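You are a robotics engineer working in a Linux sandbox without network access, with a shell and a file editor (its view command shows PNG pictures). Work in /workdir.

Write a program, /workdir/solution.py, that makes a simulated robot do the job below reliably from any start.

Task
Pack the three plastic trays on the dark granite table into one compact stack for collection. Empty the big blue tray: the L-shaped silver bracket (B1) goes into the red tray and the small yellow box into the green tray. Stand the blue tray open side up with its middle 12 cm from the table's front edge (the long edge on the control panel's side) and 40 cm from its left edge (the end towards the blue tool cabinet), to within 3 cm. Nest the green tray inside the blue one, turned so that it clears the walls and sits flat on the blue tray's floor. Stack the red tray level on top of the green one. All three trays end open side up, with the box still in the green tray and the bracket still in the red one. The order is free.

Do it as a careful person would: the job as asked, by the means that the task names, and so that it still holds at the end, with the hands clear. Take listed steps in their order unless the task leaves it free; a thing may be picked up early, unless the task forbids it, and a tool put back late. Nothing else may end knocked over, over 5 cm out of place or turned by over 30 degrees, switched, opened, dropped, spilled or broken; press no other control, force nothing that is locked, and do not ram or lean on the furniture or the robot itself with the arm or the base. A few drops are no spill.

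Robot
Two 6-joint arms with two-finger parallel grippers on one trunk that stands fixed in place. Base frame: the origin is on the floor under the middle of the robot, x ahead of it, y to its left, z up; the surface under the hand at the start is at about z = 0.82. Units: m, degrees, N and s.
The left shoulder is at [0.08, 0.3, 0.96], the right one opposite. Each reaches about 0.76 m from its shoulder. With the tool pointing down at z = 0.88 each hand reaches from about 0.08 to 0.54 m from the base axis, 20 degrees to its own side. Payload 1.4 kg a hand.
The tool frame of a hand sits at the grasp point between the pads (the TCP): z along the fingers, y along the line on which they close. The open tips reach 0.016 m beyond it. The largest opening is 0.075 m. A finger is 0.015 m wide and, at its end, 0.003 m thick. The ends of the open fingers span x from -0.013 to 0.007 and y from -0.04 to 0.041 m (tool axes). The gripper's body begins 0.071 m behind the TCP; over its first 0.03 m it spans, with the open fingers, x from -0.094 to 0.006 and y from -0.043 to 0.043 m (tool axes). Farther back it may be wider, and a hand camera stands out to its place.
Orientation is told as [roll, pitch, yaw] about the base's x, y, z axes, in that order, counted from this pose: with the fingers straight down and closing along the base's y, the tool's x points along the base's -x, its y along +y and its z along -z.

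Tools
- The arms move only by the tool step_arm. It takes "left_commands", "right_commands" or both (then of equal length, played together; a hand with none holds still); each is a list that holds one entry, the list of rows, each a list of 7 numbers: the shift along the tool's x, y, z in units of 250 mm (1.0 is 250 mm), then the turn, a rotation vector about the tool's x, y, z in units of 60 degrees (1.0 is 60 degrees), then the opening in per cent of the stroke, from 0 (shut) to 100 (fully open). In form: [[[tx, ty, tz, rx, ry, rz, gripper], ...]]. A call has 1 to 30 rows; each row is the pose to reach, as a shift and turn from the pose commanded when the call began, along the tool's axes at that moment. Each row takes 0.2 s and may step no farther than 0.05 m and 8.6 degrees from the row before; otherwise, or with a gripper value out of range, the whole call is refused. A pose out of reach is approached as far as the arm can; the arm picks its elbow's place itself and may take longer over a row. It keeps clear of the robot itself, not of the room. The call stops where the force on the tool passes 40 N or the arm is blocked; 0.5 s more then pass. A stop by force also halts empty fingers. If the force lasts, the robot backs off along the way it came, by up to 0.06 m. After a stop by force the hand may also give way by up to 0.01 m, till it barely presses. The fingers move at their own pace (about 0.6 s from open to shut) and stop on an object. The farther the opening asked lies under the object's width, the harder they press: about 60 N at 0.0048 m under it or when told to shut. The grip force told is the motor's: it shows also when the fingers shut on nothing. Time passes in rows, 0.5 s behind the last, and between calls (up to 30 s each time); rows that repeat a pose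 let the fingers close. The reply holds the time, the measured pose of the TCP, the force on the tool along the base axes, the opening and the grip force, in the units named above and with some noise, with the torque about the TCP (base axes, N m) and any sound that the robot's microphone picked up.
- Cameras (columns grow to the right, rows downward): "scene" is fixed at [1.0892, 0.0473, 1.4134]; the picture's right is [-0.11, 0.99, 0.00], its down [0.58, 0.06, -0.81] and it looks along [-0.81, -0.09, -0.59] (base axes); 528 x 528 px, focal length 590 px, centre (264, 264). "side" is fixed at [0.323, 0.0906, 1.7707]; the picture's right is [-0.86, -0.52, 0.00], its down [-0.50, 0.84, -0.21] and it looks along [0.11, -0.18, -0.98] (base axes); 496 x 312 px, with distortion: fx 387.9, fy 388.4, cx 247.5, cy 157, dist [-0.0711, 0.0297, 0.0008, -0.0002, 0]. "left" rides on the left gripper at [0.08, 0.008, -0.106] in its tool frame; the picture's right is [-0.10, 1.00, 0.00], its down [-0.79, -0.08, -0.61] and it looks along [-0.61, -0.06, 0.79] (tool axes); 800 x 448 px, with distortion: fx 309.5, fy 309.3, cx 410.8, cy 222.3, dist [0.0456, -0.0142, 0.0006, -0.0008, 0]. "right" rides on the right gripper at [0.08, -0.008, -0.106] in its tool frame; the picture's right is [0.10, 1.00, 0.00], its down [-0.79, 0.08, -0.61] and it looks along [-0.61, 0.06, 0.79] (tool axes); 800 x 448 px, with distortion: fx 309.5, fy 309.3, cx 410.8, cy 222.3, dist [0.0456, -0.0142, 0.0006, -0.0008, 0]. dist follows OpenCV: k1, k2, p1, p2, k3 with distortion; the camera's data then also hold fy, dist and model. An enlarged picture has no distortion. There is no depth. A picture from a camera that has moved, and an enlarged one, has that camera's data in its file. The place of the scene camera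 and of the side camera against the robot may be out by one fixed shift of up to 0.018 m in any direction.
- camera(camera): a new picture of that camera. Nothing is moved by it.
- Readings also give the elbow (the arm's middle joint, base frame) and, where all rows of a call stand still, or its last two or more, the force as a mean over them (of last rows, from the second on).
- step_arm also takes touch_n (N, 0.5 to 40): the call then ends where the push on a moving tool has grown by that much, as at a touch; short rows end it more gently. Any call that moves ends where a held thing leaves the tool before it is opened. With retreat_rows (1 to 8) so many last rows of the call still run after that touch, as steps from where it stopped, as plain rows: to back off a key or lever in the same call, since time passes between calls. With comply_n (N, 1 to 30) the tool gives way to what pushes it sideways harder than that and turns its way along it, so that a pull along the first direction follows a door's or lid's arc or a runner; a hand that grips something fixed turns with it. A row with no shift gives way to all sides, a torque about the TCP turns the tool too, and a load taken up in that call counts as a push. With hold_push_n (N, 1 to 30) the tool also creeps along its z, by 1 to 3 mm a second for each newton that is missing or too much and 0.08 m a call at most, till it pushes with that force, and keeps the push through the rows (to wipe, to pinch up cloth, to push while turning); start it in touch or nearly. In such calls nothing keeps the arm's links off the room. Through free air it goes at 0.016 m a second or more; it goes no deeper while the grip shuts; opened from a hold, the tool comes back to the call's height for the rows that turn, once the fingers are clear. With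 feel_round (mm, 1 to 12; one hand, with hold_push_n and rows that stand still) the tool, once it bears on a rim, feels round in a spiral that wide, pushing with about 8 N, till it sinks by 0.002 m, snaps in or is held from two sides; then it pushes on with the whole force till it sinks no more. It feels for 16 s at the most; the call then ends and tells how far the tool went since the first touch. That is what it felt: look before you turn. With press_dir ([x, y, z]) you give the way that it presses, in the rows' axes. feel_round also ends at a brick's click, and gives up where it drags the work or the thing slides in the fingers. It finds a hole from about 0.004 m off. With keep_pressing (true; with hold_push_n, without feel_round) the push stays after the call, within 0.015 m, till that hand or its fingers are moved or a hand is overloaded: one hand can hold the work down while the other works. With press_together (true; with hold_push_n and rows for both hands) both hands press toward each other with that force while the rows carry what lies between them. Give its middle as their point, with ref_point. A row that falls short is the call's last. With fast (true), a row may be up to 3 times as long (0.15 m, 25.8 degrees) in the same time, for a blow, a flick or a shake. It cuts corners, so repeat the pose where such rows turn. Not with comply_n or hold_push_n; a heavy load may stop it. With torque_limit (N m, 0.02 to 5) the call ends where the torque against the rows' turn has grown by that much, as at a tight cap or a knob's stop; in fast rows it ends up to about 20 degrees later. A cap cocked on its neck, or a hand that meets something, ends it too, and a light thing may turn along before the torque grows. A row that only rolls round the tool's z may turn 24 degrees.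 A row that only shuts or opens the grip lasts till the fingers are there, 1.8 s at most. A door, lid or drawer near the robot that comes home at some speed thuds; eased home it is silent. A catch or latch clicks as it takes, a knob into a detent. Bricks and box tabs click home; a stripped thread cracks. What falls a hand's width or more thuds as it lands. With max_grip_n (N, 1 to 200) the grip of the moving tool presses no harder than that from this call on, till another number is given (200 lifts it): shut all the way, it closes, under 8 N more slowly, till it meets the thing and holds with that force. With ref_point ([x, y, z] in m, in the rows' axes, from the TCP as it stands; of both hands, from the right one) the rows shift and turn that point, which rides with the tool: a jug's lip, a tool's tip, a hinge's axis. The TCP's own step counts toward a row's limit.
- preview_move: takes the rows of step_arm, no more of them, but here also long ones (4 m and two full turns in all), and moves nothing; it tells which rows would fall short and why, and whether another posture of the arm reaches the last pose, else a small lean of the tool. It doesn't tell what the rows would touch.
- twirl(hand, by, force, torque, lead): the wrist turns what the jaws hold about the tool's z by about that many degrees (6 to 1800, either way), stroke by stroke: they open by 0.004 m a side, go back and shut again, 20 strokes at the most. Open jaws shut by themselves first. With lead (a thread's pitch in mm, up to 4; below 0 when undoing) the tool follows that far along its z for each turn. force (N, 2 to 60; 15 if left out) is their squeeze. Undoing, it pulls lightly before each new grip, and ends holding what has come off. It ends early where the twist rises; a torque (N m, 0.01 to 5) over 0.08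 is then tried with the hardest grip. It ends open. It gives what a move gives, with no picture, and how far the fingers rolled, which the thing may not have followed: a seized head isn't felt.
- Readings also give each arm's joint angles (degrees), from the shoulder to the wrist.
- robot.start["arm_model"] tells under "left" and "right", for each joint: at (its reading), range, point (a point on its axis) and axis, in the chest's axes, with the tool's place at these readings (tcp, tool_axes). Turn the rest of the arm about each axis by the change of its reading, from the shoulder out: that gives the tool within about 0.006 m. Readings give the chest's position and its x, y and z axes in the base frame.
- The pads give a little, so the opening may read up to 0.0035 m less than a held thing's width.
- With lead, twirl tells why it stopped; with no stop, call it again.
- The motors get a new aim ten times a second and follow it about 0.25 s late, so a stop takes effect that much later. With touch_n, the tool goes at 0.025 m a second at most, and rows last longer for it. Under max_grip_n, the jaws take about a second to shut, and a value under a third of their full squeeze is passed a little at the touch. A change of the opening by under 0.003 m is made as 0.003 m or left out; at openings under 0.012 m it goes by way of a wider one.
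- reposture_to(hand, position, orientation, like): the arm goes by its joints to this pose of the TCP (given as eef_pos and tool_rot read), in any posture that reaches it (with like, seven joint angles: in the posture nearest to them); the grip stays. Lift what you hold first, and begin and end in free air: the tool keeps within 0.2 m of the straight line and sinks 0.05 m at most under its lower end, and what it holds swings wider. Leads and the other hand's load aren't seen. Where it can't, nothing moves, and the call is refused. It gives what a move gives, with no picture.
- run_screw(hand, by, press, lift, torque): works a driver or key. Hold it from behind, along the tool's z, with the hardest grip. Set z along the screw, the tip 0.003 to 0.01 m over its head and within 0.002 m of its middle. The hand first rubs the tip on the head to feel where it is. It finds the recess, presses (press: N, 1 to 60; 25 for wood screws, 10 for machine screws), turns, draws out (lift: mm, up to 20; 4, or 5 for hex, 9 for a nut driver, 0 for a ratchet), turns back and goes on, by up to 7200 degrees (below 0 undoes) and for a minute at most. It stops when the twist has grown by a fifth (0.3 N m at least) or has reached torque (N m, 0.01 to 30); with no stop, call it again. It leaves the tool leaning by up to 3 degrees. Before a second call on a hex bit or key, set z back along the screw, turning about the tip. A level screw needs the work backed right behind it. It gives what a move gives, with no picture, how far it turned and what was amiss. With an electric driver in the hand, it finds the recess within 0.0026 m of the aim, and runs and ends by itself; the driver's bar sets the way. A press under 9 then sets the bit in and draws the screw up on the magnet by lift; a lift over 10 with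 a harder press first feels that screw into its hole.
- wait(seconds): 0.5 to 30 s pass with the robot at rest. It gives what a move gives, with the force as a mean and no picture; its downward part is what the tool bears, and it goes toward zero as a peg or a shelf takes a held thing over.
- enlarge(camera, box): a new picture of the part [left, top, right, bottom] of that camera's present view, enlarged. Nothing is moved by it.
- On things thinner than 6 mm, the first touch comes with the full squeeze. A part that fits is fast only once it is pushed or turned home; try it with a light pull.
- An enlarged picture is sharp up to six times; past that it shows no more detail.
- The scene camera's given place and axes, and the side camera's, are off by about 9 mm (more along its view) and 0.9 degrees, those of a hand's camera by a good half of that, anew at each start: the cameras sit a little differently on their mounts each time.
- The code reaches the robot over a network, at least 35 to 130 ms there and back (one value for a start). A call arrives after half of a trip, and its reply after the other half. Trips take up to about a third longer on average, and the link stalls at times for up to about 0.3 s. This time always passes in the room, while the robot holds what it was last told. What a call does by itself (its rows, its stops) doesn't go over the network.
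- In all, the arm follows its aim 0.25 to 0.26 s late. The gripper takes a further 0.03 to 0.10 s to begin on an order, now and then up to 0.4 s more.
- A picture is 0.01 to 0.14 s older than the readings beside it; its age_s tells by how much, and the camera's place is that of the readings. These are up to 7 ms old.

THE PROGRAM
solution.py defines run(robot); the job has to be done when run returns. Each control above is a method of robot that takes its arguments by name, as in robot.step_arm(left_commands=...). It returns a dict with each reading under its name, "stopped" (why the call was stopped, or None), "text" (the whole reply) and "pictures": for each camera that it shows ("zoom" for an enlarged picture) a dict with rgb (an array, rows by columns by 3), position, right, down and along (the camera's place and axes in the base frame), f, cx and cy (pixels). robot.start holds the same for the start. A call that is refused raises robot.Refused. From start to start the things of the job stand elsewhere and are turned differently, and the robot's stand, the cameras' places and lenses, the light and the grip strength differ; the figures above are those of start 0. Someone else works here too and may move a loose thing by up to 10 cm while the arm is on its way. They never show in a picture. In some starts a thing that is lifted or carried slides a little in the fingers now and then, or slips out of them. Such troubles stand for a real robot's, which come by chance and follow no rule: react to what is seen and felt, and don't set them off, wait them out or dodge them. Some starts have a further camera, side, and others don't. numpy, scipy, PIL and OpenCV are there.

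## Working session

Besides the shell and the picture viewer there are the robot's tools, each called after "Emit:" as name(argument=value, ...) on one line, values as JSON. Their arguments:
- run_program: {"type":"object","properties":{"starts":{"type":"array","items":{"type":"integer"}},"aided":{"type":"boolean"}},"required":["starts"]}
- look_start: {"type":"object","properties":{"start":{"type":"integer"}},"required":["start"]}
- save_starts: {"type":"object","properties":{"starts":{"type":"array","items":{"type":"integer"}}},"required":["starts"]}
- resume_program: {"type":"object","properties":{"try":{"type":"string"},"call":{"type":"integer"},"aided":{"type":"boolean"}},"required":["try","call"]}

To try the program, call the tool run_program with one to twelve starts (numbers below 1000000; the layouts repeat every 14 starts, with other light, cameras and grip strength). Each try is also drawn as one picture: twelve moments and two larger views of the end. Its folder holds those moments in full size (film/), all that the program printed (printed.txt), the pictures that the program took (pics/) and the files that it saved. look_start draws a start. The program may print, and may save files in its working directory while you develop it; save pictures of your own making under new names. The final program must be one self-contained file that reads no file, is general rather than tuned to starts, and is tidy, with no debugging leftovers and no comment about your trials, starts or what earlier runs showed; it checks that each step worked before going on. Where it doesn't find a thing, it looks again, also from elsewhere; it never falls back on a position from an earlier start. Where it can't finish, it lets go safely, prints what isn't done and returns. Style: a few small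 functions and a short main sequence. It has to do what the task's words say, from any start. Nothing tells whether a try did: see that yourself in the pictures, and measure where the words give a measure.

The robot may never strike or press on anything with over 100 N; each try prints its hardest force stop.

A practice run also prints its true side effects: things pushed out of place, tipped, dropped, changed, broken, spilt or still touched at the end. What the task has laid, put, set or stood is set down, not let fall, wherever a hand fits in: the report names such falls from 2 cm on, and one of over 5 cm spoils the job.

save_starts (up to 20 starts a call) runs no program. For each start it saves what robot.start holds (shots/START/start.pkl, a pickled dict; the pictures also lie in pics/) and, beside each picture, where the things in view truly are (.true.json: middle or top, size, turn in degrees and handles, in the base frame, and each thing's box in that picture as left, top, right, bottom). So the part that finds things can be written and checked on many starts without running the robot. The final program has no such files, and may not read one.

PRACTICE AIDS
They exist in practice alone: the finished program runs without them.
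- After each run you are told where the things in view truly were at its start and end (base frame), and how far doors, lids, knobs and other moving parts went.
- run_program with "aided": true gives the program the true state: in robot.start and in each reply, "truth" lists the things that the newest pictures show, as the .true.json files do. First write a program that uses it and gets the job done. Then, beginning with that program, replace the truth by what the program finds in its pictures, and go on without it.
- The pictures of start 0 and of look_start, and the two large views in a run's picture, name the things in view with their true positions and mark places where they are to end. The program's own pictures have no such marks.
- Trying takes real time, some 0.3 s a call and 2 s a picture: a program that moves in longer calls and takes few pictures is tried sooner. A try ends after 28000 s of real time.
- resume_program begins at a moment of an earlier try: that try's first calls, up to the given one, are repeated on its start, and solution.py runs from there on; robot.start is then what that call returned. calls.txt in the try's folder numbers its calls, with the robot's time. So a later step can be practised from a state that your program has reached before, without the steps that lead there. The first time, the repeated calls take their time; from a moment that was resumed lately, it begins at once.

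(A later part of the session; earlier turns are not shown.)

```bash
cd /workdir && cat src/c_hand.py src/d_world.py
```

```text
# ---------------------------------------------------------------- the hands

def heading(tool):
    """The tool's yaw: zero with the fingers closing along the base's y."""
    return np.arctan2(-tool[0, 1], tool[1, 1])


def tool_pose(position, yaw, pitch):
    """Fingers down, turned by yaw and leaning forward by pitch."""
    return pose_at(position, turn([0, 0, yaw]) @ turn([0, -pitch, 0]) @ TOOL_DOWN)


def between(start, end, share, pivot):
    """A tool pose on the way: the pivot (tool frame) goes straight and the wrist never turns the long way."""
    yaws = heading(start), heading(end)
    leans = [turn([0, 0, -yaw]) @ pose[:3, :3] for yaw, pose in zip(yaws, (start, end))]
    lean = turn(share * Rotation.from_matrix(leans[1] @ leans[0].T).as_rotvec()) @ leans[0]
    rotation = turn([0, 0, yaws[0] + share * (yaws[1] - yaws[0])]) @ lean
    middle = (1 - share) * transform(start, pivot) + share * transform(end, pivot)
    return pose_at(middle - rotation @ pivot, rotation)


def split(start, end):
    """The fewest poses that lead from start to end in steps that one row may take."""
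    step = difference(end, start)
    count = int(max(np.linalg.norm(step[:3]) / 0.045, np.linalg.norm(step[3:]) / (7.5 * DEG))) + 1
    return [nudged(start, step * (i + 1) / count) for i in range(count)]


class Arm:
    """The kinematics of one arm, from the robot's own model."""

    def __init__(self, model, chest):
        turning = np.any(model["axis"], axis=1)
        self.rest = np.radians(model["at"])[turning]
        self.limits = (np.radians(model["range"])[turning] + [4 * DEG, -4 * DEG]).T
        self.axes, self.points = np.array(model["axis"])[turning], np.array(model["point"])[turning] + chest
        self.tool = pose_at(np.add(model["tcp"], chest), np.transpose(model["tool_axes"]))

    def forward(self, joints):
        """The tool's pose and its Jacobian."""
        link, axes, points = np.eye(4), [], []
        for axis, point, angle in zip(self.axes, self.points, joints - self.rest):
            axes.append(link[:3, :3] @ axis)
            points.append(transform(link, point))
            rotation = turn(axis * angle)
            link = link @ pose_at(point - rotation @ point, rotation)
        tool = link @ self.tool
        return tool, np.c_[np.cross(axes, tool[:3, 3] - points), axes].T

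    def solve(self, pose, joints):
        """The joint angles near the given ones that bring the tool to the pose, and what is left over."""
        weights, last = np.array([1, 1, 1, 0.2, 0.2, 0.2]), np.inf
        for _ in range(30):
            tool, jacobian = self.forward(joints)
            gap, jacobian = weights * difference(pose, tool), weights[:, None] * jacobian
            size = np.linalg.norm(gap)
            if size < 0.0001 or size > 0.97 * last:
                break
            step = jacobian.T @ np.linalg.solve(jacobian @ jacobian.T + 2e-4 * np.eye(6), gap)
            joints, last = np.clip(joints + step / max(1, 2 * np.abs(step).max()), *self.limits), size
        return joints, size

    def reaches(self, pose, spare):
        """Whether the tool gets to the pose, and spare farther out from the shoulder."""
        outward = (pose[:3, 3] - self.points[0]) * [1, 1, 0]
        pose = pose_at(spare * outward / np.linalg.norm(outward)) @ pose
        ahead = np.cos(heading(pose) - np.arctan2(outward[1], outward[0])) > np.cos(125 * DEG)
        return ahead and self.solve(pose, self.rest)[1] < 0.001


class Hand:
    """One hand. Its true pose is its reading nudged by error, which each of its pictures renews."""

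    def __init__(self, robot, side):
        self.robot, self.side, self.sign = robot, side, 1 if side == "left" else -1
        self.arm = Arm(robot.start["arm_model"][side], robot.start["chest position"])
        self.error = self.usual_error = np.zeros(6)
        self.joints, self.lead = self.arm.rest, np.zeros(6)
        self.opening, self.held, self.in_hand, self.last_view = STROKE, None, None, None
        self.read(robot.start)
        self.mount = self.told_mount = np.linalg.inv(self.reading) @ camera_pose(robot.start["pictures"][side])
        self.home = tool_pose([0.36, self.sign * 0.37, 1.03], -self.sign * 35 * DEG, 15 * DEG)

    def read(self, reply):
        rotation = Rotation.from_euler("xyz", reply[self.side + "_tool_rot"], degrees=True).as_matrix()
        self.reading = pose_at(reply[self.side + "_eef_pos"], rotation @ TOOL_DOWN)
        self.gap = reply[self.side + "_finger_gap"]

    @property
    def pose(self):
        return nudged(self.reading, self.error)

    def reaches(self, pose, spare=0.0):
        return self.arm.reaches(nudged(pose, -self.error), spare)

    def play(self, poses, **options):
        """Runs rows given as poses in the frame of the commanded pose. Says whether they ran to their end."""
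        percent = float(np.clip(100 * self.opening / STROKE, 0, 100))
        steps = [difference(pose, np.eye(4)) / np.repeat([0.25, 60 * DEG], 3) for pose in poses]
        reply = self.robot.step_arm(**{self.side + "_commands": [[[*step.tolist(), percent] for step in steps]]},
                                    **options)
        self.read(reply)
        if reply["stopped"]:
            self.lead = np.zeros(6)
        return not reply["stopped"]

    def move(self, target, stride=0.02):
        """Eases to the target at about stride a row. Says whether it went unhindered.

        Each joint is told to go a little farther the way it turns, to make up for its friction.
        """
        start = self.pose
        pivot = self.in_hand[:3, 3] if self.held else np.zeros(3)
        way = [between(start, target, share, pivot) for share in np.linspace(0, 1, 9)]
        lengths = np.array([difference(b, a) for a, b in zip(way, way[1:])]).reshape(8, 2, 3)
        count = int(8 * (np.linalg.norm(lengths, axis=2) / [stride, min(4, 300 * stride) * DEG]).max()) + 2
        shares = np.linspace(0, 1, count + 1)[1:]
        self.joints = self.arm.solve(self.reading, self.joints)[0]
        commands = [self.arm.forward(self.joints + self.lead)[0]]
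        for share in np.r_[shares ** 2 * (3 - 2 * shares), 1]:
            joints = self.arm.solve(nudged(between(start, target, share, pivot), -self.error), self.joints)[0]
            self.lead = np.clip(self.lead + 6 * (joints - self.joints), -JOINT_SLACK, JOINT_SLACK)
            self.joints = joints
            commands += split(commands[-1], self.arm.forward(joints + self.lead)[0])
        return all(self.play(np.linalg.inv(commands[first]) @ commands[first + 1:first + 31])
                   for first in range(0, len(commands) - 1, 30))

    def settle(self, target, within, stride=0.012):
        """Moves to the target and makes up for what the soft joints leave over."""
        for _ in range(3):
            if not self.move(target, stride):
                return False
            if np.linalg.norm(difference(target, self.pose)[:3]) < within:
                break
        return True

    def grip(self, opening, force=200):
        self.opening = opening
        self.play([np.eye(4)] * 2, max_grip_n=force)

    def view(self, picture=None):
        """The hand camera's picture, with the parts that the gripper hides marked."""
        picture = picture or self.robot.camera(camera=self.side)["pictures"][self.side]
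        self.reading = camera_pose(picture) @ np.linalg.inv(self.told_mount)
        view = View(picture, self.pose, self.mount)
        self.cover(view, PALM)
        self.last_view = view
        return view

    def cover(self, view, body):
        """Marks what the fingers and the gripper's body hide in the view."""
        tips, roots = np.vstack([FINGER_INNER[:4], FINGER_OUTER[:3]]), np.vstack([FINGER_INNER[2:], FINGER_OUTER[2:]])
        for part in both_fingers(tips, self.gap) + both_fingers(np.vstack([roots, FINGER_ROOT]), self.gap) + [body]:
            view.cover(transform(self.pose, part))

    def parts(self, opening):
        """Points on the fingers and under the camera, in the tool frame."""
        depths = np.linspace(-0.045, 0.016, 21)
        far, thick = (np.interp(depths, line[::-1, 2], line[::-1, axis])
                      for line, axis in ((FINGER_INNER, 0), (FINGER_OUTER, 1)))
        finger = np.array([(x, y, z) for z, end, t in zip(depths, far, thick)
                           for x in np.arange(0.007, end - 0.002, -0.004) for y in (0, t)])
        camera = self.mount[:3, 3] + 0.018 * np.array(list(itertools.product((-1, 0, 1), repeat=3)))
        return np.vstack(both_fingers(finger, opening) + [camera])


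# ---------------------------------------------------------------- what is where

WORKPLACE = level_pose([0.5, 0, TABLE_Z])


class World:
    """The five things, the blue tray's place and the cameras that keep track of them."""

    def __init__(self, robot):
        self.robot = robot
        self.hands = Hand(robot, "left"), Hand(robot, "right")
        self.blue = make_tray("blue", 0.19, 0.135, 0.028)
        self.green = make_tray("green", 0.125, 0.11, 0.035)
        self.red = make_tray("red", 0.125, 0.11, 0.035)
        self.box, self.bracket = make_box(), make_bracket()
        self.things = self.blue, self.green, self.red, self.box, self.bracket
        self.place = None
        self.scene_pose = camera_pose(robot.start["pictures"]["scene"])

    @property
    def known(self):
        return [thing for thing in self.things if thing.pose is not None]

    @property
    def trays(self):
        return [thing for thing in self.known if thing.is_tray]

    @property
    def missing(self):
        return [thing for thing in self.things if thing.lost]

    def shift(self, thing, pose):
        """Moves a thing and what rides on it."""
        for rider in self.known:
            if rider.rides_on(thing):
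                rider.pose = pose @ np.linalg.inv(thing.pose) @ rider.pose
        thing.pose = pose

    def support(self, thing, pose):
        """The tray that would bear the thing at this pose (None for the table), and the height it gives."""
        options = [(None, TABLE_Z)]
        for tray in self.trays:
            over = np.all(np.abs(local(tray.pose, pose[:3, 3])[:2]) < tray.size[:2] / 2)
            z = tray.pose[2, 3] + (FLOOR if thing.size[0] < tray.size[0] else tray.size[2])
            if over and tray is not thing and not tray.rides_on(thing) and z < pose[2, 3] + 0.015:
                options.append((tray, z))
        return max(options, key=lambda option: option[1])

    def seat(self, thing):
        """Notes what a thing rests on, and levels its pose if it lies flat there."""
        thing.base, z = self.support(thing, thing.pose)
        thing.flat = not thing.is_tray or (tilt_of(thing.pose) < 4 * DEG and abs(thing.pose[2, 3] - z) < 0.007)
        if thing.flat:
            self.shift(thing, level_pose([*thing.pose[:2, 3], z], yaw_of(thing.pose)))

    def buried(self, thing):
        """Whether the thing is in a tray and under another, so that too little of it shows to search for it."""
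        return thing.base is not None and any(tray.base in (thing, thing.base) and tray is not thing
                                              for tray in self.trays)

    def in_sight(self, view, thing):
        return thing.pose is None or len(outline(view, thing, self.trays)[0]) > 40

    @property
    def loose(self):
        """The things that no hand carries."""
        held = [hand.held for hand in self.hands if hand.held]
        return [thing for thing in self.things if not any(thing is load or thing.rides_on(load) for load in held)]

    def search(self, view, thing, radius):
        """The thing's pose where the picture shows it within radius of where it was, or None."""
        near = thing.pose
        if near is None:
            near = WORKPLACE if thing.is_tray else raised(self.blue.pose, FLOOR)
            radius = 0.55 if thing.is_tray else radius
        if thing is self.bracket:
            return find_bracket(view, self.trays, near, radius)
        kept = follow(view, thing, self.trays, near, doubt(2, 0.5, 0.3, 2), CLOSE_FIT)
        if kept.score and (kept.share > 0.8 or not radius):
            return kept.pose
        if not radius:
            moved = follow(view, thing, self.trays, near, doubt(8, 0.5, 0.3, 8))
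            return moved.pose if moved.score and off_by(moved.pose, near) < 0.02 else None
        level = level_pose([*near[:2, 3], self.support(thing, near)[1]], yaw_of(near))
        lying = find_outline(view, thing, self.trays, level, radius, doubt(30, 1, 0.5, 30))
        matches = [kept._replace(score=1.3 * kept.score), lying._replace(score=1.15 * lying.score)]
        if thing.is_tray and lying.share < 0.85:
            matches.append(find_outline(view, thing, self.trays, near, radius, doubt(30, 10, 10, 30)))
        best = max(matches, key=lambda match: match.score)
        return best.pose if best.score > 3 or (best.score and best is matches[0]) else None

    def locate(self, view, thing, radius):
        """Brings the thing's pose up to date from the picture. Says whether it was found."""
        for _ in range(2):
            pose = self.search(view, thing, radius)
            if pose is None:
                return False
            self.shift(thing, pose)
            self.seat(thing)
            thing.lost = False
            if abs(thing.pose[2, 3] - pose[2, 3]) < 0.002:
                break
        return True

    def scan(self, view, things=None):
        """Searches a picture for the things, by default all that are loose. Returns those found."""
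        return [thing for thing in things or self.loose
                if (thing.is_tray or self.blue.pose is not None) and not self.buried(thing)
                and self.in_sight(view, thing) and self.locate(view, thing, 0.16)]

    def stands(self, view, tray):
        """Whether the picture shows the tray about where it is thought to be."""
        match = follow(view, tray, self.trays, tray.pose, doubt(8, 4, 2, 3) if tray.flat else doubt(8, 8, 8, 8))
        return match.score > 0 and off_by(match.pose, tray.pose) < 0.016

    def find_hand(self, hand, view):
        """The hand's rough pose, by the standing tray that its picture shows best."""
        trays, masked = [tray for tray in self.trays if tray in self.loose], copy.copy(view)
        masked.open = view.open.copy()
        if hand.held:
            masked.cover(transform(hand.pose @ hand.in_hand, hand.held.skin))
        matches = [follow(masked, tray, trays, hand.pose, doubt(5, 5, 2.5, 2.5), body=masked)
                   for tray in trays if tray.flat and self.in_sight(masked, tray)]
        matches = [match for match in matches if np.linalg.norm(difference(match.pose, hand.reading)[:3]) < 0.03]
        return max(matches + [Match(4, 0, hand.pose)], key=lambda match: match.score).pose

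    def look(self, hand, around=None):
        """Refines the hand's pose and those of the things by its picture. Returns the things seen.

        With a pose around, the scene camera's picture of that part counts too.
        """
        view, held = hand.view(), hand.held
        expected = nudged(hand.reading, 0.7 * hand.error + 0.3 * hand.usual_error)
        view.pose = self.find_hand(hand, view)
        if held:
            self.shift(held, view.pose @ hand.in_hand)
            if held.is_tray:
                self.shift(held, follow(view, held, self.trays, held.pose, doubt(5, 5, 5, 3)).pose)
        views = [view] if around is None else [view, self.scene_view(around)]
        sightings = [(each, tray) for each in views for tray in self.trays
                     if self.in_sight(each, tray) and self.stands(each, tray)]
        before = {tray: tray.pose for _, tray in sightings}
        priors = {tray: (tray.pose, doubt(1, 0.3, 0.1, 0.5) if tray.flat else doubt(5, 5, 4, 4)) for tray in before}
        priors[view] = expected, doubt(4, 4, 2, 2)
        fit(sightings, priors, self.trays, WIDE_FIT[2:])
        hand.error = difference(view.pose, hand.reading)
        fitted = {tray: tray.pose for tray in self.trays if tray in before}
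        for tray in fitted:
            tray.pose = before[tray]
        for tray, pose in fitted.items():
            self.shift(tray, pose)
            if tray in self.loose:
                self.seat(tray)
        if held in fitted:
            hand.in_hand = np.linalg.inv(hand.pose) @ held.pose
        elif held:
            self.shift(held, hand.pose @ hand.in_hand)
        items = [thing for thing in self.loose if not thing.is_tray and thing.pose is not None]
        return list(fitted) + [item for item in items if self.in_sight(view, item) and self.locate(view, item, 0)]

    def scene_view(self, around=None):
        """The scene camera's picture, enlarged round a pose if one is given and in the picture."""
        box = np.zeros((2, 2), int)
        if around is not None:
            whole = View(self.robot.start["pictures"]["scene"], self.scene_pose)
            corners = whole.pixels(around[:3, 3] + at_height(grid(0.16, 0.16), 0)).reshape(-1, 2)
            box = np.clip([corners.min(0), corners.max(0)], 0, whole.open.shape[::-1]).astype(int)
        if np.diff(box, axis=0).min() > 30:
            picture = self.robot.enlarge(camera="scene", box=box.ravel().tolist())["pictures"]["zoom"]
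        else:
            picture = self.robot.camera(camera="scene")["pictures"]["scene"]
        view = View(picture, self.scene_pose)
        for hand in self.hands:
            hand.cover(view, BODY)
        return view


def rise_clear(world, hand):
    """Draws the hand straight up till it is over everything."""
    clear = max([thing.top for thing in world.known] + [TABLE_Z + 0.035]) + 0.04
    if hand.pose[2, 3] < clear - 0.012:
        hand.settle(with_height(hand.pose, clear), 0.012, 0.01)


def park(world, hand):
    rise_clear(world, hand)
    hand.opening = STROKE
    if np.linalg.norm(difference(hand.home, hand.pose)[:3]) > 0.03:
        hand.settle(hand.home, 0.03, 0.02)


def first_view(world, hand):
    """Parks the hand, and learns from its fingers in two pictures where its camera really sits."""
    first = hand.view(world.robot.start["pictures"][hand.side])
    park(world, hand)
    view = hand.view()
    hand.mount = view.mount = true_mount([first, view], hand.gap)
    return view


def line_up(world, scene, views):
    """Finds the trays, and fits the poses of the scene camera and of the hands to them."""
    for view, tray in itertools.product([scene] + views, world.things[:3]):
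        if tray.pose is None:
            match = find_outline(view, tray, world.trays, WORKPLACE, 0.55, doubt(30, 25, 3, 30))
            tray.pose = match.pose if match.score > 4 else None
    priors = {tray: (level_pose([*tray.pose[:2, 3], TABLE_Z], yaw_of(tray.pose)), doubt(50, 0.5, 0.2, 5))
              for tray in world.trays}
    priors.update({view: (view.pose, doubt(3, 3, 4, 4)) for view in views})
    priors[scene] = scene.pose, doubt(15, 20, 1.5, 1.5)
    fit([(scene, tray) for tray in world.trays], priors, world.trays, WIDE_FIT)
    fit(list(itertools.product([scene] + views, world.trays)), priors, world.trays, (60, 60) + WIDE_FIT + CLOSE_FIT)
    for hand, view in zip(world.hands, views):
        hand.error = hand.usual_error = difference(view.pose, hand.reading)
    world.scene_pose = scene.pose


def agreed_edge(world, views, start, span, turns):
    """The table's edge that lies beyond the trays along the x axis of start, where two views agree on it; or None."""
    start = start @ pose_at([max(local(start, tray.pose[:3, 3])[0] for tray in world.trays), 0, 0])
    edges = [table_edge(view, world.trays, start, span, np.arange(-turns, turns + 0.1, 0.25) * DEG) for view in views]
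    edges = [edge for edge in edges if edge is not None]
    group = max(([other for other in edges if apart(other, edge) < 0.012] for edge in edges), key=len, default=[])
    if len(group) > 1:
        return nudged(group[0], np.mean([difference(edge, group[0]) for edge in group], 0)) @ pose_at([BEVEL, 0, 0])


def find_place(world, views):
    """The blue tray's place, from the table's front edge and its left edge. The left hand looks till both are sure."""
    hand, middle = world.hands[0], level_pose([*world.blue.pose[:2, 3], TABLE_Z], np.pi)
    for x, y, yaw in ((0.38, 0.27, -10), (0.42, 0.20, 15), (0.34, 0.22, -50), (0.44, 0.30, -25)):
        hand.move(tool_pose([x, y, 1.02], yaw * DEG, 10 * DEG))
        if world.look(hand):
            views.append(hand.last_view)
        front = agreed_edge(world, views, middle, (-0.4, 0.4), 8)
        if front is not None:
            facing = front @ level_pose([-FROM_FRONT, 0, 0], -np.pi / 2)
            left = agreed_edge(world, views, facing, (-0.3, 0.1), 2)
            if left is not None:
                park(world, hand)
                return facing @ pose_at([local(facing, left[:3, 3])[0] - FROM_LEFT, 0, 0])
    raise Unfinished("the table's edges were not found")


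def sweep(world):
    """Searches with the hands' cameras for the things that are missing."""
    for hand in world.hands:
        for x, y, yaw in ((0.42, 0.25, 0), (0.46, 0.02, -20), (0.32, 0.08, -30)):
            if world.missing and hand.move(tool_pose([x, hand.sign * y, 1.0], hand.sign * yaw * DEG, 10 * DEG)):
                world.look(hand)
                world.scan(hand.last_view, world.missing)
        park(world, hand)


def overview(world):
    """Brings all poses up to date, with the hands parked."""
    world.scan(world.scene_view())
    for thing in world.missing + [world.blue]:
        world.scan(world.scene_view(thing.pose))
    sweep(world)
    if world.missing:
        raise Unfinished(f"the {world.missing[0].name} was not found")


def survey(world):
    """Finds the things and the blue tray's place."""
    views = [first_view(world, hand) for hand in world.hands]
    scene = world.scene_view()
    line_up(world, scene, views)
    overview(world)
    world.place = find_place(world, [scene] + views)
```

```bash
cd /workdir && cat src/e_job.py src/z_dev.py
```

```text
# ---------------------------------------------------------------- choosing a way to move a thing

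# grip is the tool's pose in the thing's frame, and spot the thing's new pose in its base's frame.
Way = collections.namedtuple("Way", "cost thing hand grip width opening base spot")
Step = collections.namedtuple("Step", "thing base spots")


def goal_of(way):
    return way.spot if way.base is None else way.base.pose @ way.spot


def grip_on(thing, x, y, yaw, pitch):
    """The tool's pose in the thing's frame, with the pads round (x, y) and the tips clear of the floor."""
    tool = tool_pose([0, 0, 0], yaw, pitch)
    tips = max(thing.size[2] - 0.02, 0.011) if thing.is_tray else 0.003
    tool[:3, 3] = *([x, y] - transform(tool, PAD)[:2]), tips - transform(tool, FINGER_INNER)[:, 2].min()
    return tool


def awkwardness(hand, tool):
    """Grows as the tool turns away from the arm's own direction and as the arm stretches."""
    outward = (tool[:3, 3] - hand.arm.points[0])[:2]
    turned = 1 - np.cos(heading(tool) - np.arctan2(outward[1], outward[0]))
    return 2 * turned + 10 * np.linalg.norm(outward)


def clearance(points, things):
    """The least distance from the points to the things, each taken as solid from its top down."""
    solid = np.vstack([transform(thing.pose, thing.solid) for thing in things])
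    points = points[points[:, 2] < solid[:, 2].max() + 0.01]
    distances = np.hypot(cdist(points[:, :2], solid[:, :2]), np.maximum(points[:, 2:] - solid[:, 2], 0))
    return distances.min(initial=0.01)


def others(world, thing):
    return [other for other in world.known if other is not thing and not other.rides_on(thing)]


def passing_height(world, thing, goal):
    """How high the thing's underside has to be to get from where it is to the goal."""
    poses = [level_pose(place, yaw) for place in np.linspace(thing.pose[:3, 3], goal[:3, 3], 8)
             for yaw in np.arange(0, 180, 30 if not thing is world.blue else 180) * DEG + yaw_of(goal)]
    tops = [other.top for other in others(world, thing) if any(overlap(thing, pose, other, 0.004) for pose in poses)]
    return max(tops + [goal[2, 3]]) + 0.018


def all_ways(world, thing, base, spots):
    for hand, hold, flip, pitch, spot in itertools.product(
            world.hands, thing.holds, (0, np.pi), np.array([-5, 5, 15, 25, 35, 45]) * DEG, spots):
        x, y, yaw, width, cost = hold
        grip = grip_on(thing, x, y, yaw + flip, pitch)
        way = Way(0, thing, hand, grip, width, min(width + (0.024 if thing.is_tray else 0.013), STROKE), base, spot)
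        start, end = thing.pose @ grip, goal_of(way) @ grip
        beyond = max(start[0, 3] - thing.pose[0, 3] - 0.02, 0)
        cost += awkwardness(hand, start) + awkwardness(hand, end) + abs(pitch - 12 * DEG) / (12 * DEG) + 100 * beyond
        yield way._replace(cost=cost)


def best_way(world, thing, base, spots):
    """The easiest way that is in reach and leaves room for the fingers at both ends; None if there is none."""
    best = None
    for way in sorted(all_ways(world, thing, base, spots), key=lambda way: way.cost):
        if best and way.cost >= best.cost:
            break
        start, end = thing.pose @ way.grip, goal_of(way) @ way.grip
        middle = between(start, end, 0.5, np.linalg.inv(way.grip)[:3, 3])
        if all(way.hand.reaches(raised(tool, lift), 0.012) for lift in (0.055, 0) for tool in (start, end, middle)):
            parts = way.hand.parts(way.opening)
            room = min(clearance(transform(start, parts), world.known),
                       clearance(transform(end, parts), others(world, thing)))
            cost = way.cost + (max(0.008 - room, 0) / 0.0025) ** 2
            if room > 0.001 and not (best and cost >= best.cost):
                best = way._replace(cost=cost)
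    return best


# ---------------------------------------------------------------- taking, carrying and letting go

def backed(tool, distance):
    """The tool drawn back on the level, so that its camera sees what is under the fingers."""
    return pose_at(turn([0, 0, heading(tool)]) @ [-distance, 0, 0]) @ tool


def grips(way):
    """Whether the shut fingers stand as far apart as the thing is thick."""
    return 0.4 * way.width < way.hand.gap < way.width + 0.007


def take(world, way):
    """Closes in on the thing, looking at each stage, and pinches it. Says whether it is held."""
    hand, thing, planned = way.hand, way.thing, way.thing.pose
    hand.opening = way.opening
    rim = max(other.top for other in world.known if overlap(thing, thing.pose, other, 0.03))
    hover = rim + 0.028 - (thing.pose @ way.grip)[2, 3]
    for back, lift, within in ((0.04, hover + 0.04, 0.03), (0, hover, 0.005), (0, 0, 0.004)):
        for _ in range(3):
            if not hand.move(backed(raised(thing.pose @ way.grip, lift), back), 0.02 if back else 0.01):
                return False
            seen = world.look(hand)
            if not (thing in seen or (thing.base in seen and not thing.is_tray and not back)):
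                return False
            if off_by(thing.pose, planned) > 0.02:
                return False
            miss = local(backed(raised(thing.pose @ way.grip, lift), back), hand.pose[:3, 3])
            if np.all(np.abs(miss) < within * np.array([1.3, 0.8, 2 if lift else 1])):
                break
    hand.grip(0, 200 if thing.is_tray else 30)
    if grips(way):
        hand.held, hand.in_hand, thing.flat = thing, np.linalg.inv(hand.pose) @ thing.pose, False
    return hand.held is thing


def check(world, way):
    """Looks at how the thing sits in the fingers now, and at whether its base is still where it was."""
    hand, thing = way.hand, way.thing
    world.shift(thing, hand.pose @ hand.in_hand)
    if not grips(way):
        raise Slipped
    arrived = way.base is not None and apart(thing.pose, way.base.pose) < 0.05
    seen = world.look(hand, thing.pose if arrived and thing.is_tray else None)
    if arrived and way.base not in seen:
        world.scan(world.scene_view(), [way.base])


def lower(hand, goal):
    """Lets the held thing down till it bears lightly on the goal."""
    tool = goal @ np.linalg.inv(hand.in_hand)
    if hand.move(raised(tool, -0.005), 0.007) and hand.pose[2, 3] > tool[2, 3] + 0.003:
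        hand.move(raised(tool, -0.004), 0.007)


def carry(world, way):
    """Lifts the held thing just clear, brings it over its goal in stages and sets it down. Says whether it is there."""
    hand, thing = way.hand, way.thing
    within = 0.004 if thing.is_tray and way.base else 0.008
    for _ in range(14):
        height, lowered = passing_height(world, thing, goal_of(way)), False
        tool = with_height(goal_of(way), height) @ np.linalg.inv(hand.in_hand)
        if not hand.reaches(tool):
            return False
        if thing.pose[2, 3] < height - 0.007:
            hand.settle(raised(hand.pose, height - thing.pose[2, 3]), 0.005)
        elif off_by(thing.pose, goal_of(way)) > within:
            stages = apart(thing.pose, goal_of(way)) // 0.16 + 1
            hand.move(between(hand.pose, tool, 1 / stages, hand.in_hand[:3, 3]), 0.015)
        else:
            lower(hand, goal_of(way))
            lowered = True
        check(world, way)
        miss = off_by(thing.pose, goal_of(way))
        if lowered and miss < within + 0.003 and thing.pose[2, 3] < goal_of(way)[2, 3] + 0.006:
            return True
    return False


def set_down(world, hand):
    """Lowers the held thing on to whatever is under it."""
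    pose = hand.pose @ hand.in_hand
    lower(hand, level_pose([*pose[:2, 3], world.support(hand.held, pose)[1]], yaw_of(pose)))
    world.shift(hand.held, hand.pose @ hand.in_hand)


def let_go(world, way):
    """Opens the fingers, looks at how the thing lies and takes the hand away."""
    hand, thing = way.hand, way.thing
    if hand.held:
        world.seat(thing)
        hand.held, thing.flat = None, False
    if hand.opening < way.opening:
        hand.grip(way.opening)
    rise_clear(world, hand)
    hand.move(backed(raised(hand.pose, 0.03), 0.04))
    thing.lost = thing not in world.look(hand, thing.pose)
    park(world, hand)


def move_thing(world, way):
    """One attempt to bring the thing to its goal; it goes back where it was if it can't get there."""
    try:
        if take(world, way):
            origin = way.thing.pose
            if not carry(world, way) and not carry(world, way._replace(base=None, spot=origin)):
                set_down(world, way.hand)
    except Slipped:
        print(f"The {way.thing.name} slipped out of the fingers.")
    let_go(world, way)


# ---------------------------------------------------------------- the job

def turns(z, yaws):
    return [level_pose([0, 0, z], yaw * DEG) for yaw in yaws]


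def goals_of(step):
    return step.spots if step.base is None else [step.base.pose @ spot for spot in step.spots]


def is_done(step, within):
    thing = step.thing
    return thing.base is step.base and thing.flat and min(off_by(thing.pose, goal) for goal in goals_of(step)) < within


def steps_left(world):
    """The steps that are not done. Red lies crosswise, so that it bridges green's rim."""
    blue, green, red = world.things[:3]
    steps = [(Step(blue, None, [world.place @ spot for spot in turns(0, (0, 180))]), 0.017),
             (Step(world.bracket, red, turns(FLOOR, range(0, 360, 45))), np.inf),
             (Step(world.box, green, turns(FLOOR, range(0, 360, 45))), np.inf),
             (Step(green, blue, turns(FLOOR, (0, 180))), 0.02),
             (Step(red, green, turns(green.size[2], (90, 270))), 0.008)]
    return [step for step, within in steps if not is_done(step, within)]


def aside(world, thing):
    """The step that puts a small tray on a free part of the table near the stack, or another thing in the blue tray."""
    if not thing.is_tray:
        return Step(thing, world.blue, turns(FLOOR, range(0, 360, 45)))
    spots = [world.place @ pose_at([side * distance, 0, 0]) @ spot
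             for side in (1, -1) for distance in (0.19, 0.23, 0.27) for spot in turns(0, range(0, 360, 90))]
    return Step(thing, None, [spot for spot in spots if off_by(spot, thing.pose) > 0.025
                              and not any(overlap(thing, spot, other, 0.015) for other in others(world, thing))])


def plan(world, step):
    """The way to do the step, or else to clear its goal or to bring what it needs within one hand's reach."""
    thing, base = step.thing, step.base
    small = world.green, world.red
    blockers = [tray for tray in small if tray in others(world, thing) and overlap(thing, goals_of(step)[0], tray, 0.006)
                and not (base and (base is tray or base.rides_on(tray)))]
    nearer = [base] * (base in small and base.base is None) + [thing] * (thing is not world.blue)
    for option in [aside(world, tray) for tray in blockers] or [step] + [aside(world, each) for each in nearer]:
        way = best_way(world, *option)
        if way:
            return way
    raise Unfinished(f"no hand can bring the {thing.name} to its place")


def pack(world):
    for _ in range(ATTEMPTS):
        overview(world)
        steps = steps_left(world)
        if not steps:
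            return
        move_thing(world, plan(world, steps[0]))
    raise Unfinished("too many attempts")


def give_up(world, reason):
    """Tells what isn't done, sets down what is held and takes the hands away."""
    undone = [step.thing for step in steps_left(world)] if world.place is not None else world.things
    print(f"Stopped: {reason}. Not in place: {', '.join(thing.name for thing in undone)}.")
    for hand in world.hands:
        with contextlib.suppress(world.robot.Refused):
            if hand.held:
                set_down(world, hand)
                hand.grip(min(hand.gap + 0.02, STROKE))
                hand.held = None
            park(world, hand)


def run(robot):
    world = World(robot)
    try:
        survey(world)
        pack(world)
        print("The trays are stacked, with the box in the green one and the bracket in the red one.")
    except (Unfinished, robot.Refused) as reason:
        give_up(world, reason)


# ---- development logging
import pickle, time, traceback
NAMES = ('incoming tray', 'pass tray', 'reject tray', 'stylus box', 'angle bracket')
BUDGET = 400
LOGF, PICS, TRUTH, SHOTS, SNAPS = [None], [], {}, [], []
def state(w):
    ix = lambda t: None if t is None else w.things.index(t)
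    return dict(things=[(t.pose, ix(t.base), t.flat, t.lost) for t in w.things], scene=w.scene_pose, place=w.place, n=w.robot.n, shot=len(SHOTS),
                hands=[dict({k: getattr(h, k) for k in ('error', 'usual_error', 'reading', 'gap', 'in_hand', 'mount')}, held=ix(h.held)) for h in w.hands])
def log(*a): print(*a, file=LOGF[0], flush=True)
def f3(v, k=1000): return '(' + ','.join('%.0f' % (x * k) for x in v) + ')'
def describe(world, seen):
    out = []
    for th, n in zip(world.things, NAMES):
        if th.pose is None: out.append(th.name[:3] + ' NONE'); continue
        p = transform(th.pose, np.array([.007, .006, 0]) if th is world.bracket else np.zeros(3)); per = 360 if th is world.bracket else 180
        s = '%s%s%s %s %.0f t%.0f' % (th.name[:3], '*' if th in seen else '', '' if th.flat else '!', f3(p - [0, 0, .82]), yaw_of(th.pose) / DEG, tilt_of(th.pose) / DEG)
        if n in TRUTH:
            t = TRUTH[n]; c = p + th.pose[:3, 2] * th.size[2] / 2
            s += ' e%s%.0f T%.0f' % (f3(c - t['centre']), (yaw_of(th.pose) / DEG - t['yaw'] + per / 2) % per - per / 2, t.get('tilt', 0))
        out.append(s)
    return ' | '.join(out)
def overlay(world, v):
    im = np.clip(v.image * (0.6 + 0.4 * v.open[..., None]), 0, 255).astype(np.uint8).copy()
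    for t in world.known:
        if t.colour:
            P, n, g = edges(v, t, world.trays, 4)
        else:
            P = transform(t.pose, at_height(along(t.contour, .004, True), .015)); g = np.zeros(len(P))
        for u, x in zip(v.pixels(P), g): cv2.circle(im, tuple(np.clip(u * 16, -1e5, 1e5).round().astype(int)), 16, (255, 255, 0) if abs(x) < 1.5 else (255, 0, 255), -1, cv2.LINE_AA, 4)
    return im[:, :, ::-1]
class Spy:
    def __init__(s, robot): s.r = robot; s.start = robot.start; s.Refused = robot.Refused; s.n = 0
    def __getattr__(s, name):
        def call(**k):
            s.n += 1
            if s.n > BUDGET: raise RuntimeError('call budget')
            r = getattr(s.r, name)(**k)
            for cam, p in (r.get('pictures') or {}).items(): SHOTS.append((cam, {a: b for a, b in p.items() if a != 'rgb'}))
            if 'truth' in r and name != 'step_arm': TRUTH.update({t['name']: t for t in r['truth']})
            if name == 'step_arm':
                side = 'left' if 'left_commands' in k else 'right'; rows = k[side + '_commands'][0]
                extra = [l for l in r['text'].split('\n') if l and not l.startswith(('time', 'left', 'right', 'chest'))]
                log('   #%d %s rows %d len %.0f g%.0f -> %s rot %s F %s gap %.1f t %.0f' % (s.n, side, len(rows), 250 * np.linalg.norm(rows[-1][:3]), rows[-1][6], f3(r[side + '_eef_pos']), f3(r[side + '_tool_rot'], 1), f3(r[side + '_ft_force'], 1), r[side + '_finger_gap'] * 1000, r['time']), r['stopped'] or '', extra or '')
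            return r
        return call
_scan, _run, _best, _look, _place, _move = World.scan, run, best_way, World.look, find_place, Hand.move
def note(self, view, seen, t):
    name = 'v%03d_%d.jpg' % (self.robot.n, len(PICS)); PICS.append(name); cv2.imwrite(name, overlay(self, view))
    log('SEE', name, '%.1fs' % t, describe(self, seen))
def scan(self, view, things=None):
    s = state(self); t = time.process_time(); seen = _scan(self, view, things); note(self, view, seen, time.process_time() - t)
    SNAPS.append(('scan', s, None, dict(TRUTH)))
    return seen
def look(self, hand, around=None):
    s = state(self); t = time.process_time(); seen = _look(self, hand, around); note(self, hand.last_view, seen, time.process_time() - t)
    SNAPS.append(('look', s, (hand.side, around), dict(TRUTH)))
    log('  hand', hand.side, 'err', f3(hand.error[:3]), f3(hand.error[3:], 1 / DEG), ('held seen %s in hand %s' % (hand.held in seen, f3(local(hand.held.pose, transform(hand.pose, PAD))))) if hand.held else '')
    return seen
def move(self, target, stride=0.02):
    ok = _move(self, target, stride); log('  miss', f3(difference(self.pose, target)[:3])); return ok
_mt = move_thing
COUNT = collections.Counter()
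def move_thing(world, way):
    COUNT[way.thing] += 1
    if COUNT[way.thing] > 4: raise RuntimeError('repeats')
    _mt(world, way)
def best_way(world, thing, base, spots):
    t = time.process_time(); w = _best(world, thing, base, spots); t = time.process_time() - t
    if w: log('PLAN', thing.name, '->', base and base.name, w.hand.side, 'grip', f3(w.grip[:3, 3]), 'pitch %.0f' % (np.arccos(-w.grip[2, 2]) / DEG), 'heading %.0f -> %.0f' % (heading(thing.pose @ w.grip) / DEG, heading(goal_of(w) @ w.grip) / DEG), 'cost %.1f %.1fs' % (w.cost, t))
    else: log('PLAN', thing.name, 'none')
    return w
def find_place(world, scene):
    p = _place(world, scene); t = TRUTH.get('granite table')
    log('PLACE', f3(p[:3, 3]), '%.1f' % (yaw_of(p) / DEG), t and f3(p[:2, 3] - t['centre'][:2] - [-.49, .43]))
    return p
World.scan, World.look, Hand.move = scan, look, move
def run(robot):
    LOGF[0] = open('dev.txt', 'w'); PICS.clear(); TRUTH.clear(); SHOTS.clear(); SNAPS.clear(); COUNT.clear()
    TRUTH.update({t['name']: t for t in robot.start.get('truth', [])})
    try: _run(Spy(robot))
    except Exception:
        log(traceback.format_exc()); print(traceback.format_exc()[-100:])
    start = dict(robot.start, pictures={c: {a: b for a, b in p.items() if a != 'rgb'} for c, p in robot.start['pictures'].items()})
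    pickle.dump((start, SHOTS, SNAPS), open('snaps.pkl', 'wb'))
```

```bash
cd /workdir && cat replay.py t10.py summ.py show.py mont.py ed.py build.sh jolt.py trouble.py; ls runs; nproc
```

```text
import pickle,glob,cv2,numpy as np,os,sys,importlib.util
def load_code():
    src=''.join(open(f).read() for f in sorted(glob.glob('/workdir/src/[a-e]_*.py')))
    dev=open('/workdir/src/z_dev.py').read(); src+=dev[:dev.index('class Spy')]
    m=type(sys)('S'); exec(compile(src,'S','exec'),m.__dict__); return m
S=load_code()
rgb=lambda f: cv2.imread(f)[:,:,::-1].copy()
class Fake:
    def __init__(s,d):
        s.d=d; s.start,s.shots,s.snaps=pickle.load(open(d+'/snaps.pkl','rb'))
        for c,p in s.start['pictures'].items(): p['rgb']=rgb(f'{d}/pics/000_{c}.png')
        s.files=[f for f in sorted(glob.glob(d+'/pics/*.png'),key=lambda f:int(os.path.basename(f).split('_')[0])) if not os.path.basename(f).startswith('000')]
        assert len(s.files)==len(s.shots),(len(s.files),len(s.shots)); s.k=0; s.n=0
    def pic(s,k): c,p=s.shots[k]; return dict(p,rgb=rgb(s.files[k]))
    def camera(s,**k):
        s.k+=1; c=s.shots[s.k-1][0]; p=s.pic(s.k-1); return {'pictures':{c:p,'zoom':p,'scene':p}}
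    enlarge=camera
    def world(s,i):
        kind,st,arg,truth=s.snaps[i]; w=S.World(s); T=lambda j: None if j is None else w.things[j]
        for t,(p,b,f,*l) in zip(w.things,st["things"]): t.pose,t.base,t.flat,t.lost=p,T(b),f,bool(l and l[0])
        for h,v in zip(w.hands,st['hands']):
            for k,x in v.items(): setattr(h,k,x)
            h.held=T(v['held'])
        w.scene_pose,w.place=st['scene'],st['place']; s.k=st['shot']; s.n=st['n']
        S.TRUTH.clear(); S.TRUTH.update(truth); return w
    def find(s,n):
        for i,(kind,st,arg,_) in enumerate(s.snaps):
            if st['n']+(0 if kind=='scan' else 1 if arg[1] is None else 2)==n: return i
    def play(s,i):
        kind,st,arg,truth=s.snaps[i]; w=s.world(i)
        if kind=='scan':
            s.k-=1; v=w.scene_view() if s.shots[s.k][0] in('scene','zoom') else None
            return w,v,w.scan(v),None
        h=w.hands[arg[0]=='right']; seen=w.look(h,arg[1]); return w,h.last_view,seen,h
def runs(*ns): return [d for n in ns for d in sorted(glob.glob(f'/workdir/runs/{n}_*')) if os.path.exists(d+'/snaps.pkl')]
from replay import *
f=Fake('runs/010_start7'); ims=[]
for n in (121,122):
    i=f.find(n); w=f.world(i); f.k-=1; v=w.scene_view(); w.green.pose=f.snaps[f.find(121)][1]['things'][1][0]
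    for sp,re in ((S.doubt(2,.5,.3,2),S.CLOSE_FIT),): m=S.follow(v,w.green,w.trays,w.green.pose,sp,re); print(m.score,m.share)
    im=S.overlay(w,v); c=v.pixels(w.green.pose[:3,3]).astype(int); r=int(v.focal[0]*.15)
    g=cv2.applyColorMap(np.uint8(np.clip(v.colours['green']*128,0,255)),cv2.COLORMAP_JET)
    ims.append(np.hstack([cv2.resize(x[max(c[1]-r,0):c[1]+r,max(c[0]-r,0):c[0]+r],(520,520),interpolation=cv2.INTER_CUBIC) for x in (np.uint8(np.clip(v.image,0,255))[:,:,::-1],im,g)]))
cv2.imwrite('m.png',np.vstack(ims))
import sys,glob,re,os
for d in sorted(glob.glob(f'runs/{sys.argv[1]}_*'),key=lambda d:int(d.split('start')[1])):
    if not os.path.exists(d+'/dev.txt'): print(d,'no dev', open(d+'/printed.txt').read()[-200:]); continue
    L=open(d+'/dev.txt').read().split('\n'); n=0; out=[]
    for l in L:
        m=re.match(r'\s+#(\d+)|SEE v(\d+)',l)
        if m: n=int(m.group(1) or m.group(2))
        if l.startswith('PLAN'):
            m=re.match(r'PLAN (\w+).*-> (\w+).* (left|right) grip (\S+) pitch (\d+) heading (\S+) -> (\S+) cost (\S+)',l)
            out.append('%d:%s>%s %s p%s h%s>%s c%s'%((n,m.group(1),m.group(2)[:3],m.group(3)[0].upper())+m.groups()[4:]) if m else l)
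        elif l.startswith('PLACE'): out.append(l)
        elif 'stopped' in l or 'sound' in l or 'heard' in l: out.append('%d:!!'%n+re.sub(r'.*gap \S+ t \d+','',l)[:90])
    print(d.split('/')[1],'calls',n,'|',' | '.join(out)); print('    ',open(d+'/printed.txt').read().strip()[-300:].replace('\n',' / '))
import sys,re
d,a,b=sys.argv[1],int(sys.argv[2]),int(sys.argv[3]); keys=sys.argv[4].split(',') if len(sys.argv)>4 else ['blu','gre','red','yel','bra']
n=0; out=[]
for l in open(f'runs/{d}/dev.txt'):
    l=l.rstrip()
    m=re.match(r'\s+#(\d+)|SEE v(\d+)',l)
    if m: n=int(m.group(1) or m.group(2))
    if not a<=n<=b: continue
    if l.startswith('SEE'):
        parts=l.split(' ',3)[3].split(' | '); out.append('SEE %d '%n+' | '.join(p for p in parts if p[:3] in keys))
    elif l.startswith('  hand') and out: out[-1]+=' H'+l.split('err')[1].replace('held seen ','').replace(' in hand','')
    elif l.startswith('  miss') and out: out[-1]+=l[1:]
    elif l.startswith('   #'):
        l=re.sub(r' (left|right) rows (\d+) len',lambda m:m.group(1)[0].upper(),l.strip()); l=re.sub(r' rot \([^)]*\)','',l); l=re.sub(r' t \d+ ?','',l); l=re.sub(r"\['stops so far.*",'',l); out.append(' '+l.replace(' -> ','').replace(' gap ',' ')[:230])
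    else: out.append(l)
print('\n'.join(out))
import sys,cv2,glob,numpy as np
d=sys.argv[1]; ims=[]
for k in sys.argv[2:]:
    f=sorted(glob.glob(f'{d}/v{int(k):03d}_*.jpg'))[-1]; im=cv2.imread(f)
    s=min(800/im.shape[1],448/im.shape[0]); im=cv2.resize(im,None,fx=s,fy=s); c=np.zeros((448,800,3),np.uint8); c[:im.shape[0],:im.shape[1]]=im[:448,:800]
    cv2.putText(c,k,(5,25),0,.8,(0,255,255),2); ims.append(c)
if len(ims)%2: ims.append(0*ims[0])
cv2.imwrite('/workdir/m.png',np.vstack([np.hstack(ims[i:i+2]) for i in range(0,len(ims),2)]))
def sub(f,a,b):
    f='/workdir/src/'+f+'.py'; s=open(f).read(); assert s.count(a)==1,(f,s.count(a),a); open(f,'w').write(s.replace(a,b))
def between(f,a,b,new):
    f='/workdir/src/'+f+'.py'; s=open(f).read(); i=s.index(a); j=s.index(b,i) if b else len(s); open(f,'w').write(s[:i]+new+s[j:])
#!/bin/bash
cd /workdir
cat src/[a-e]_*.py > solution.py
[ "$1" = dev ] && cat src/z_dev.py >> solution.py
python3 -c "import ast;ast.parse(open('solution.py').read())" && wc -l solution.py
import pickle,glob,sys,numpy as np
N=('incoming tray', 'pass tray', 'reject tray', 'stylus box', 'angle bracket')
def rel(tr,a,b):
    y=np.radians(tr[a]['yaw']); d=np.array(tr[b]['centre'])-tr[a]['centre']
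    return np.array([1000*(d[0]*np.cos(y)+d[1]*np.sin(y)),1000*(-d[0]*np.sin(y)+d[1]*np.cos(y)),1000*d[2],tr[b]['yaw']-tr[a]['yaw']])
for r in sys.argv[1:]:
  for d in sorted(glob.glob(f'runs/{r}_*')):
    start,shots,snaps=pickle.load(open(d+'/snaps.pkl','rb')); out=[]; prev=None; was=set()
    for kind,st,arg,tr in snaps:
        held={h['held'] for h in st['hands']}-{None}
        for a in held-was:
            for b in (3,4):
                if a<3 and st['things'][b][1]==a:
                    x=rel(tr,N[a],N[b])-rel(prev,N[a],N[b]); x[3]=(x[3]+180)%360-180
                    out.append('%s/%s %.0f,%.0f°T%d'%(N[a][:3],N[b][:3],np.linalg.norm(x[:2]),abs(x[3]),tr[N[a]].get('tilt',0)))
        prev=tr; was=held
    print(d[5:],' | '.join(out))
import pickle,glob,sys,numpy as np
N=('incoming tray', 'pass tray', 'reject tray', 'stylus box', 'angle bracket')
for d in sorted(glob.glob(f'runs/{sys.argv[1]}_*')):
    try: start,shots,snaps=pickle.load(open(d+'/snaps.pkl','rb'))
    except Exception: continue
    prev={t['name']:t for t in start.get('truth',[])}; out=[]; was=set(); ih=None
    for kind,st,arg,tr in snaps:
        held={h['held'] for h in st['hands']}-{None}
        moving=set(held)
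        for _ in range(3): moving|={i for i,t in enumerate(st['things']) if t[1] in moving}
        for i,n in enumerate(N):
            if n in tr and n in prev:
                dd=np.array(tr[n]['centre'])-prev[n]['centre']; dy=(tr[n]['yaw']-prev[n]['yaw']+180)%360-180
                if i not in moving|was and (np.linalg.norm(dd)>.006 or abs(dy)>5): out.append('%d:%s moved %s %d'%(st['n'],n[:4],np.round(dd*1000),dy))
                if tr[n].get('tilt',0)>5 and prev[n].get('tilt',0)<=5: out.append('%d:%s tilt %d'%(st['n'],n[:4],tr[n]['tilt']))
        for h in st['hands']:
            if h['held'] is not None:
                if ih is not None and ih[0]==h['held']:
                    s=h['in_hand'][:3,3]-ih[1][:3,3]
                    if np.linalg.norm(s)>.005: out.append('%d:%s slid %s'%(st['n'],N[h['held']][:4],np.round(s*1000)))
                ih=h['held'],h['in_hand']
        if not held: ih=None
        prev=dict(prev,**tr); was=moving
    print(d[5:],out)
002_start0
003_start0
003_start10
003_start6
004_start0
005_start0
006_start0
007_start0
008_start1
008_start10
008_start3
008_start6
009_start10
009_start11
009_start12
009_start13
009_start2
009_start3
009_start4
009_start5
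009_start6
009_start7
009_start8
009_start9
010_start14
010_start15
010_start16
010_start17
010_start18
010_start19
010_start20
010_start7
2
```

```bash
cd /workdir && python3 t10.py
```

```text
3.1116319185188157 0.6834532374100719
3.420296931187066 0.7028985507246377
```

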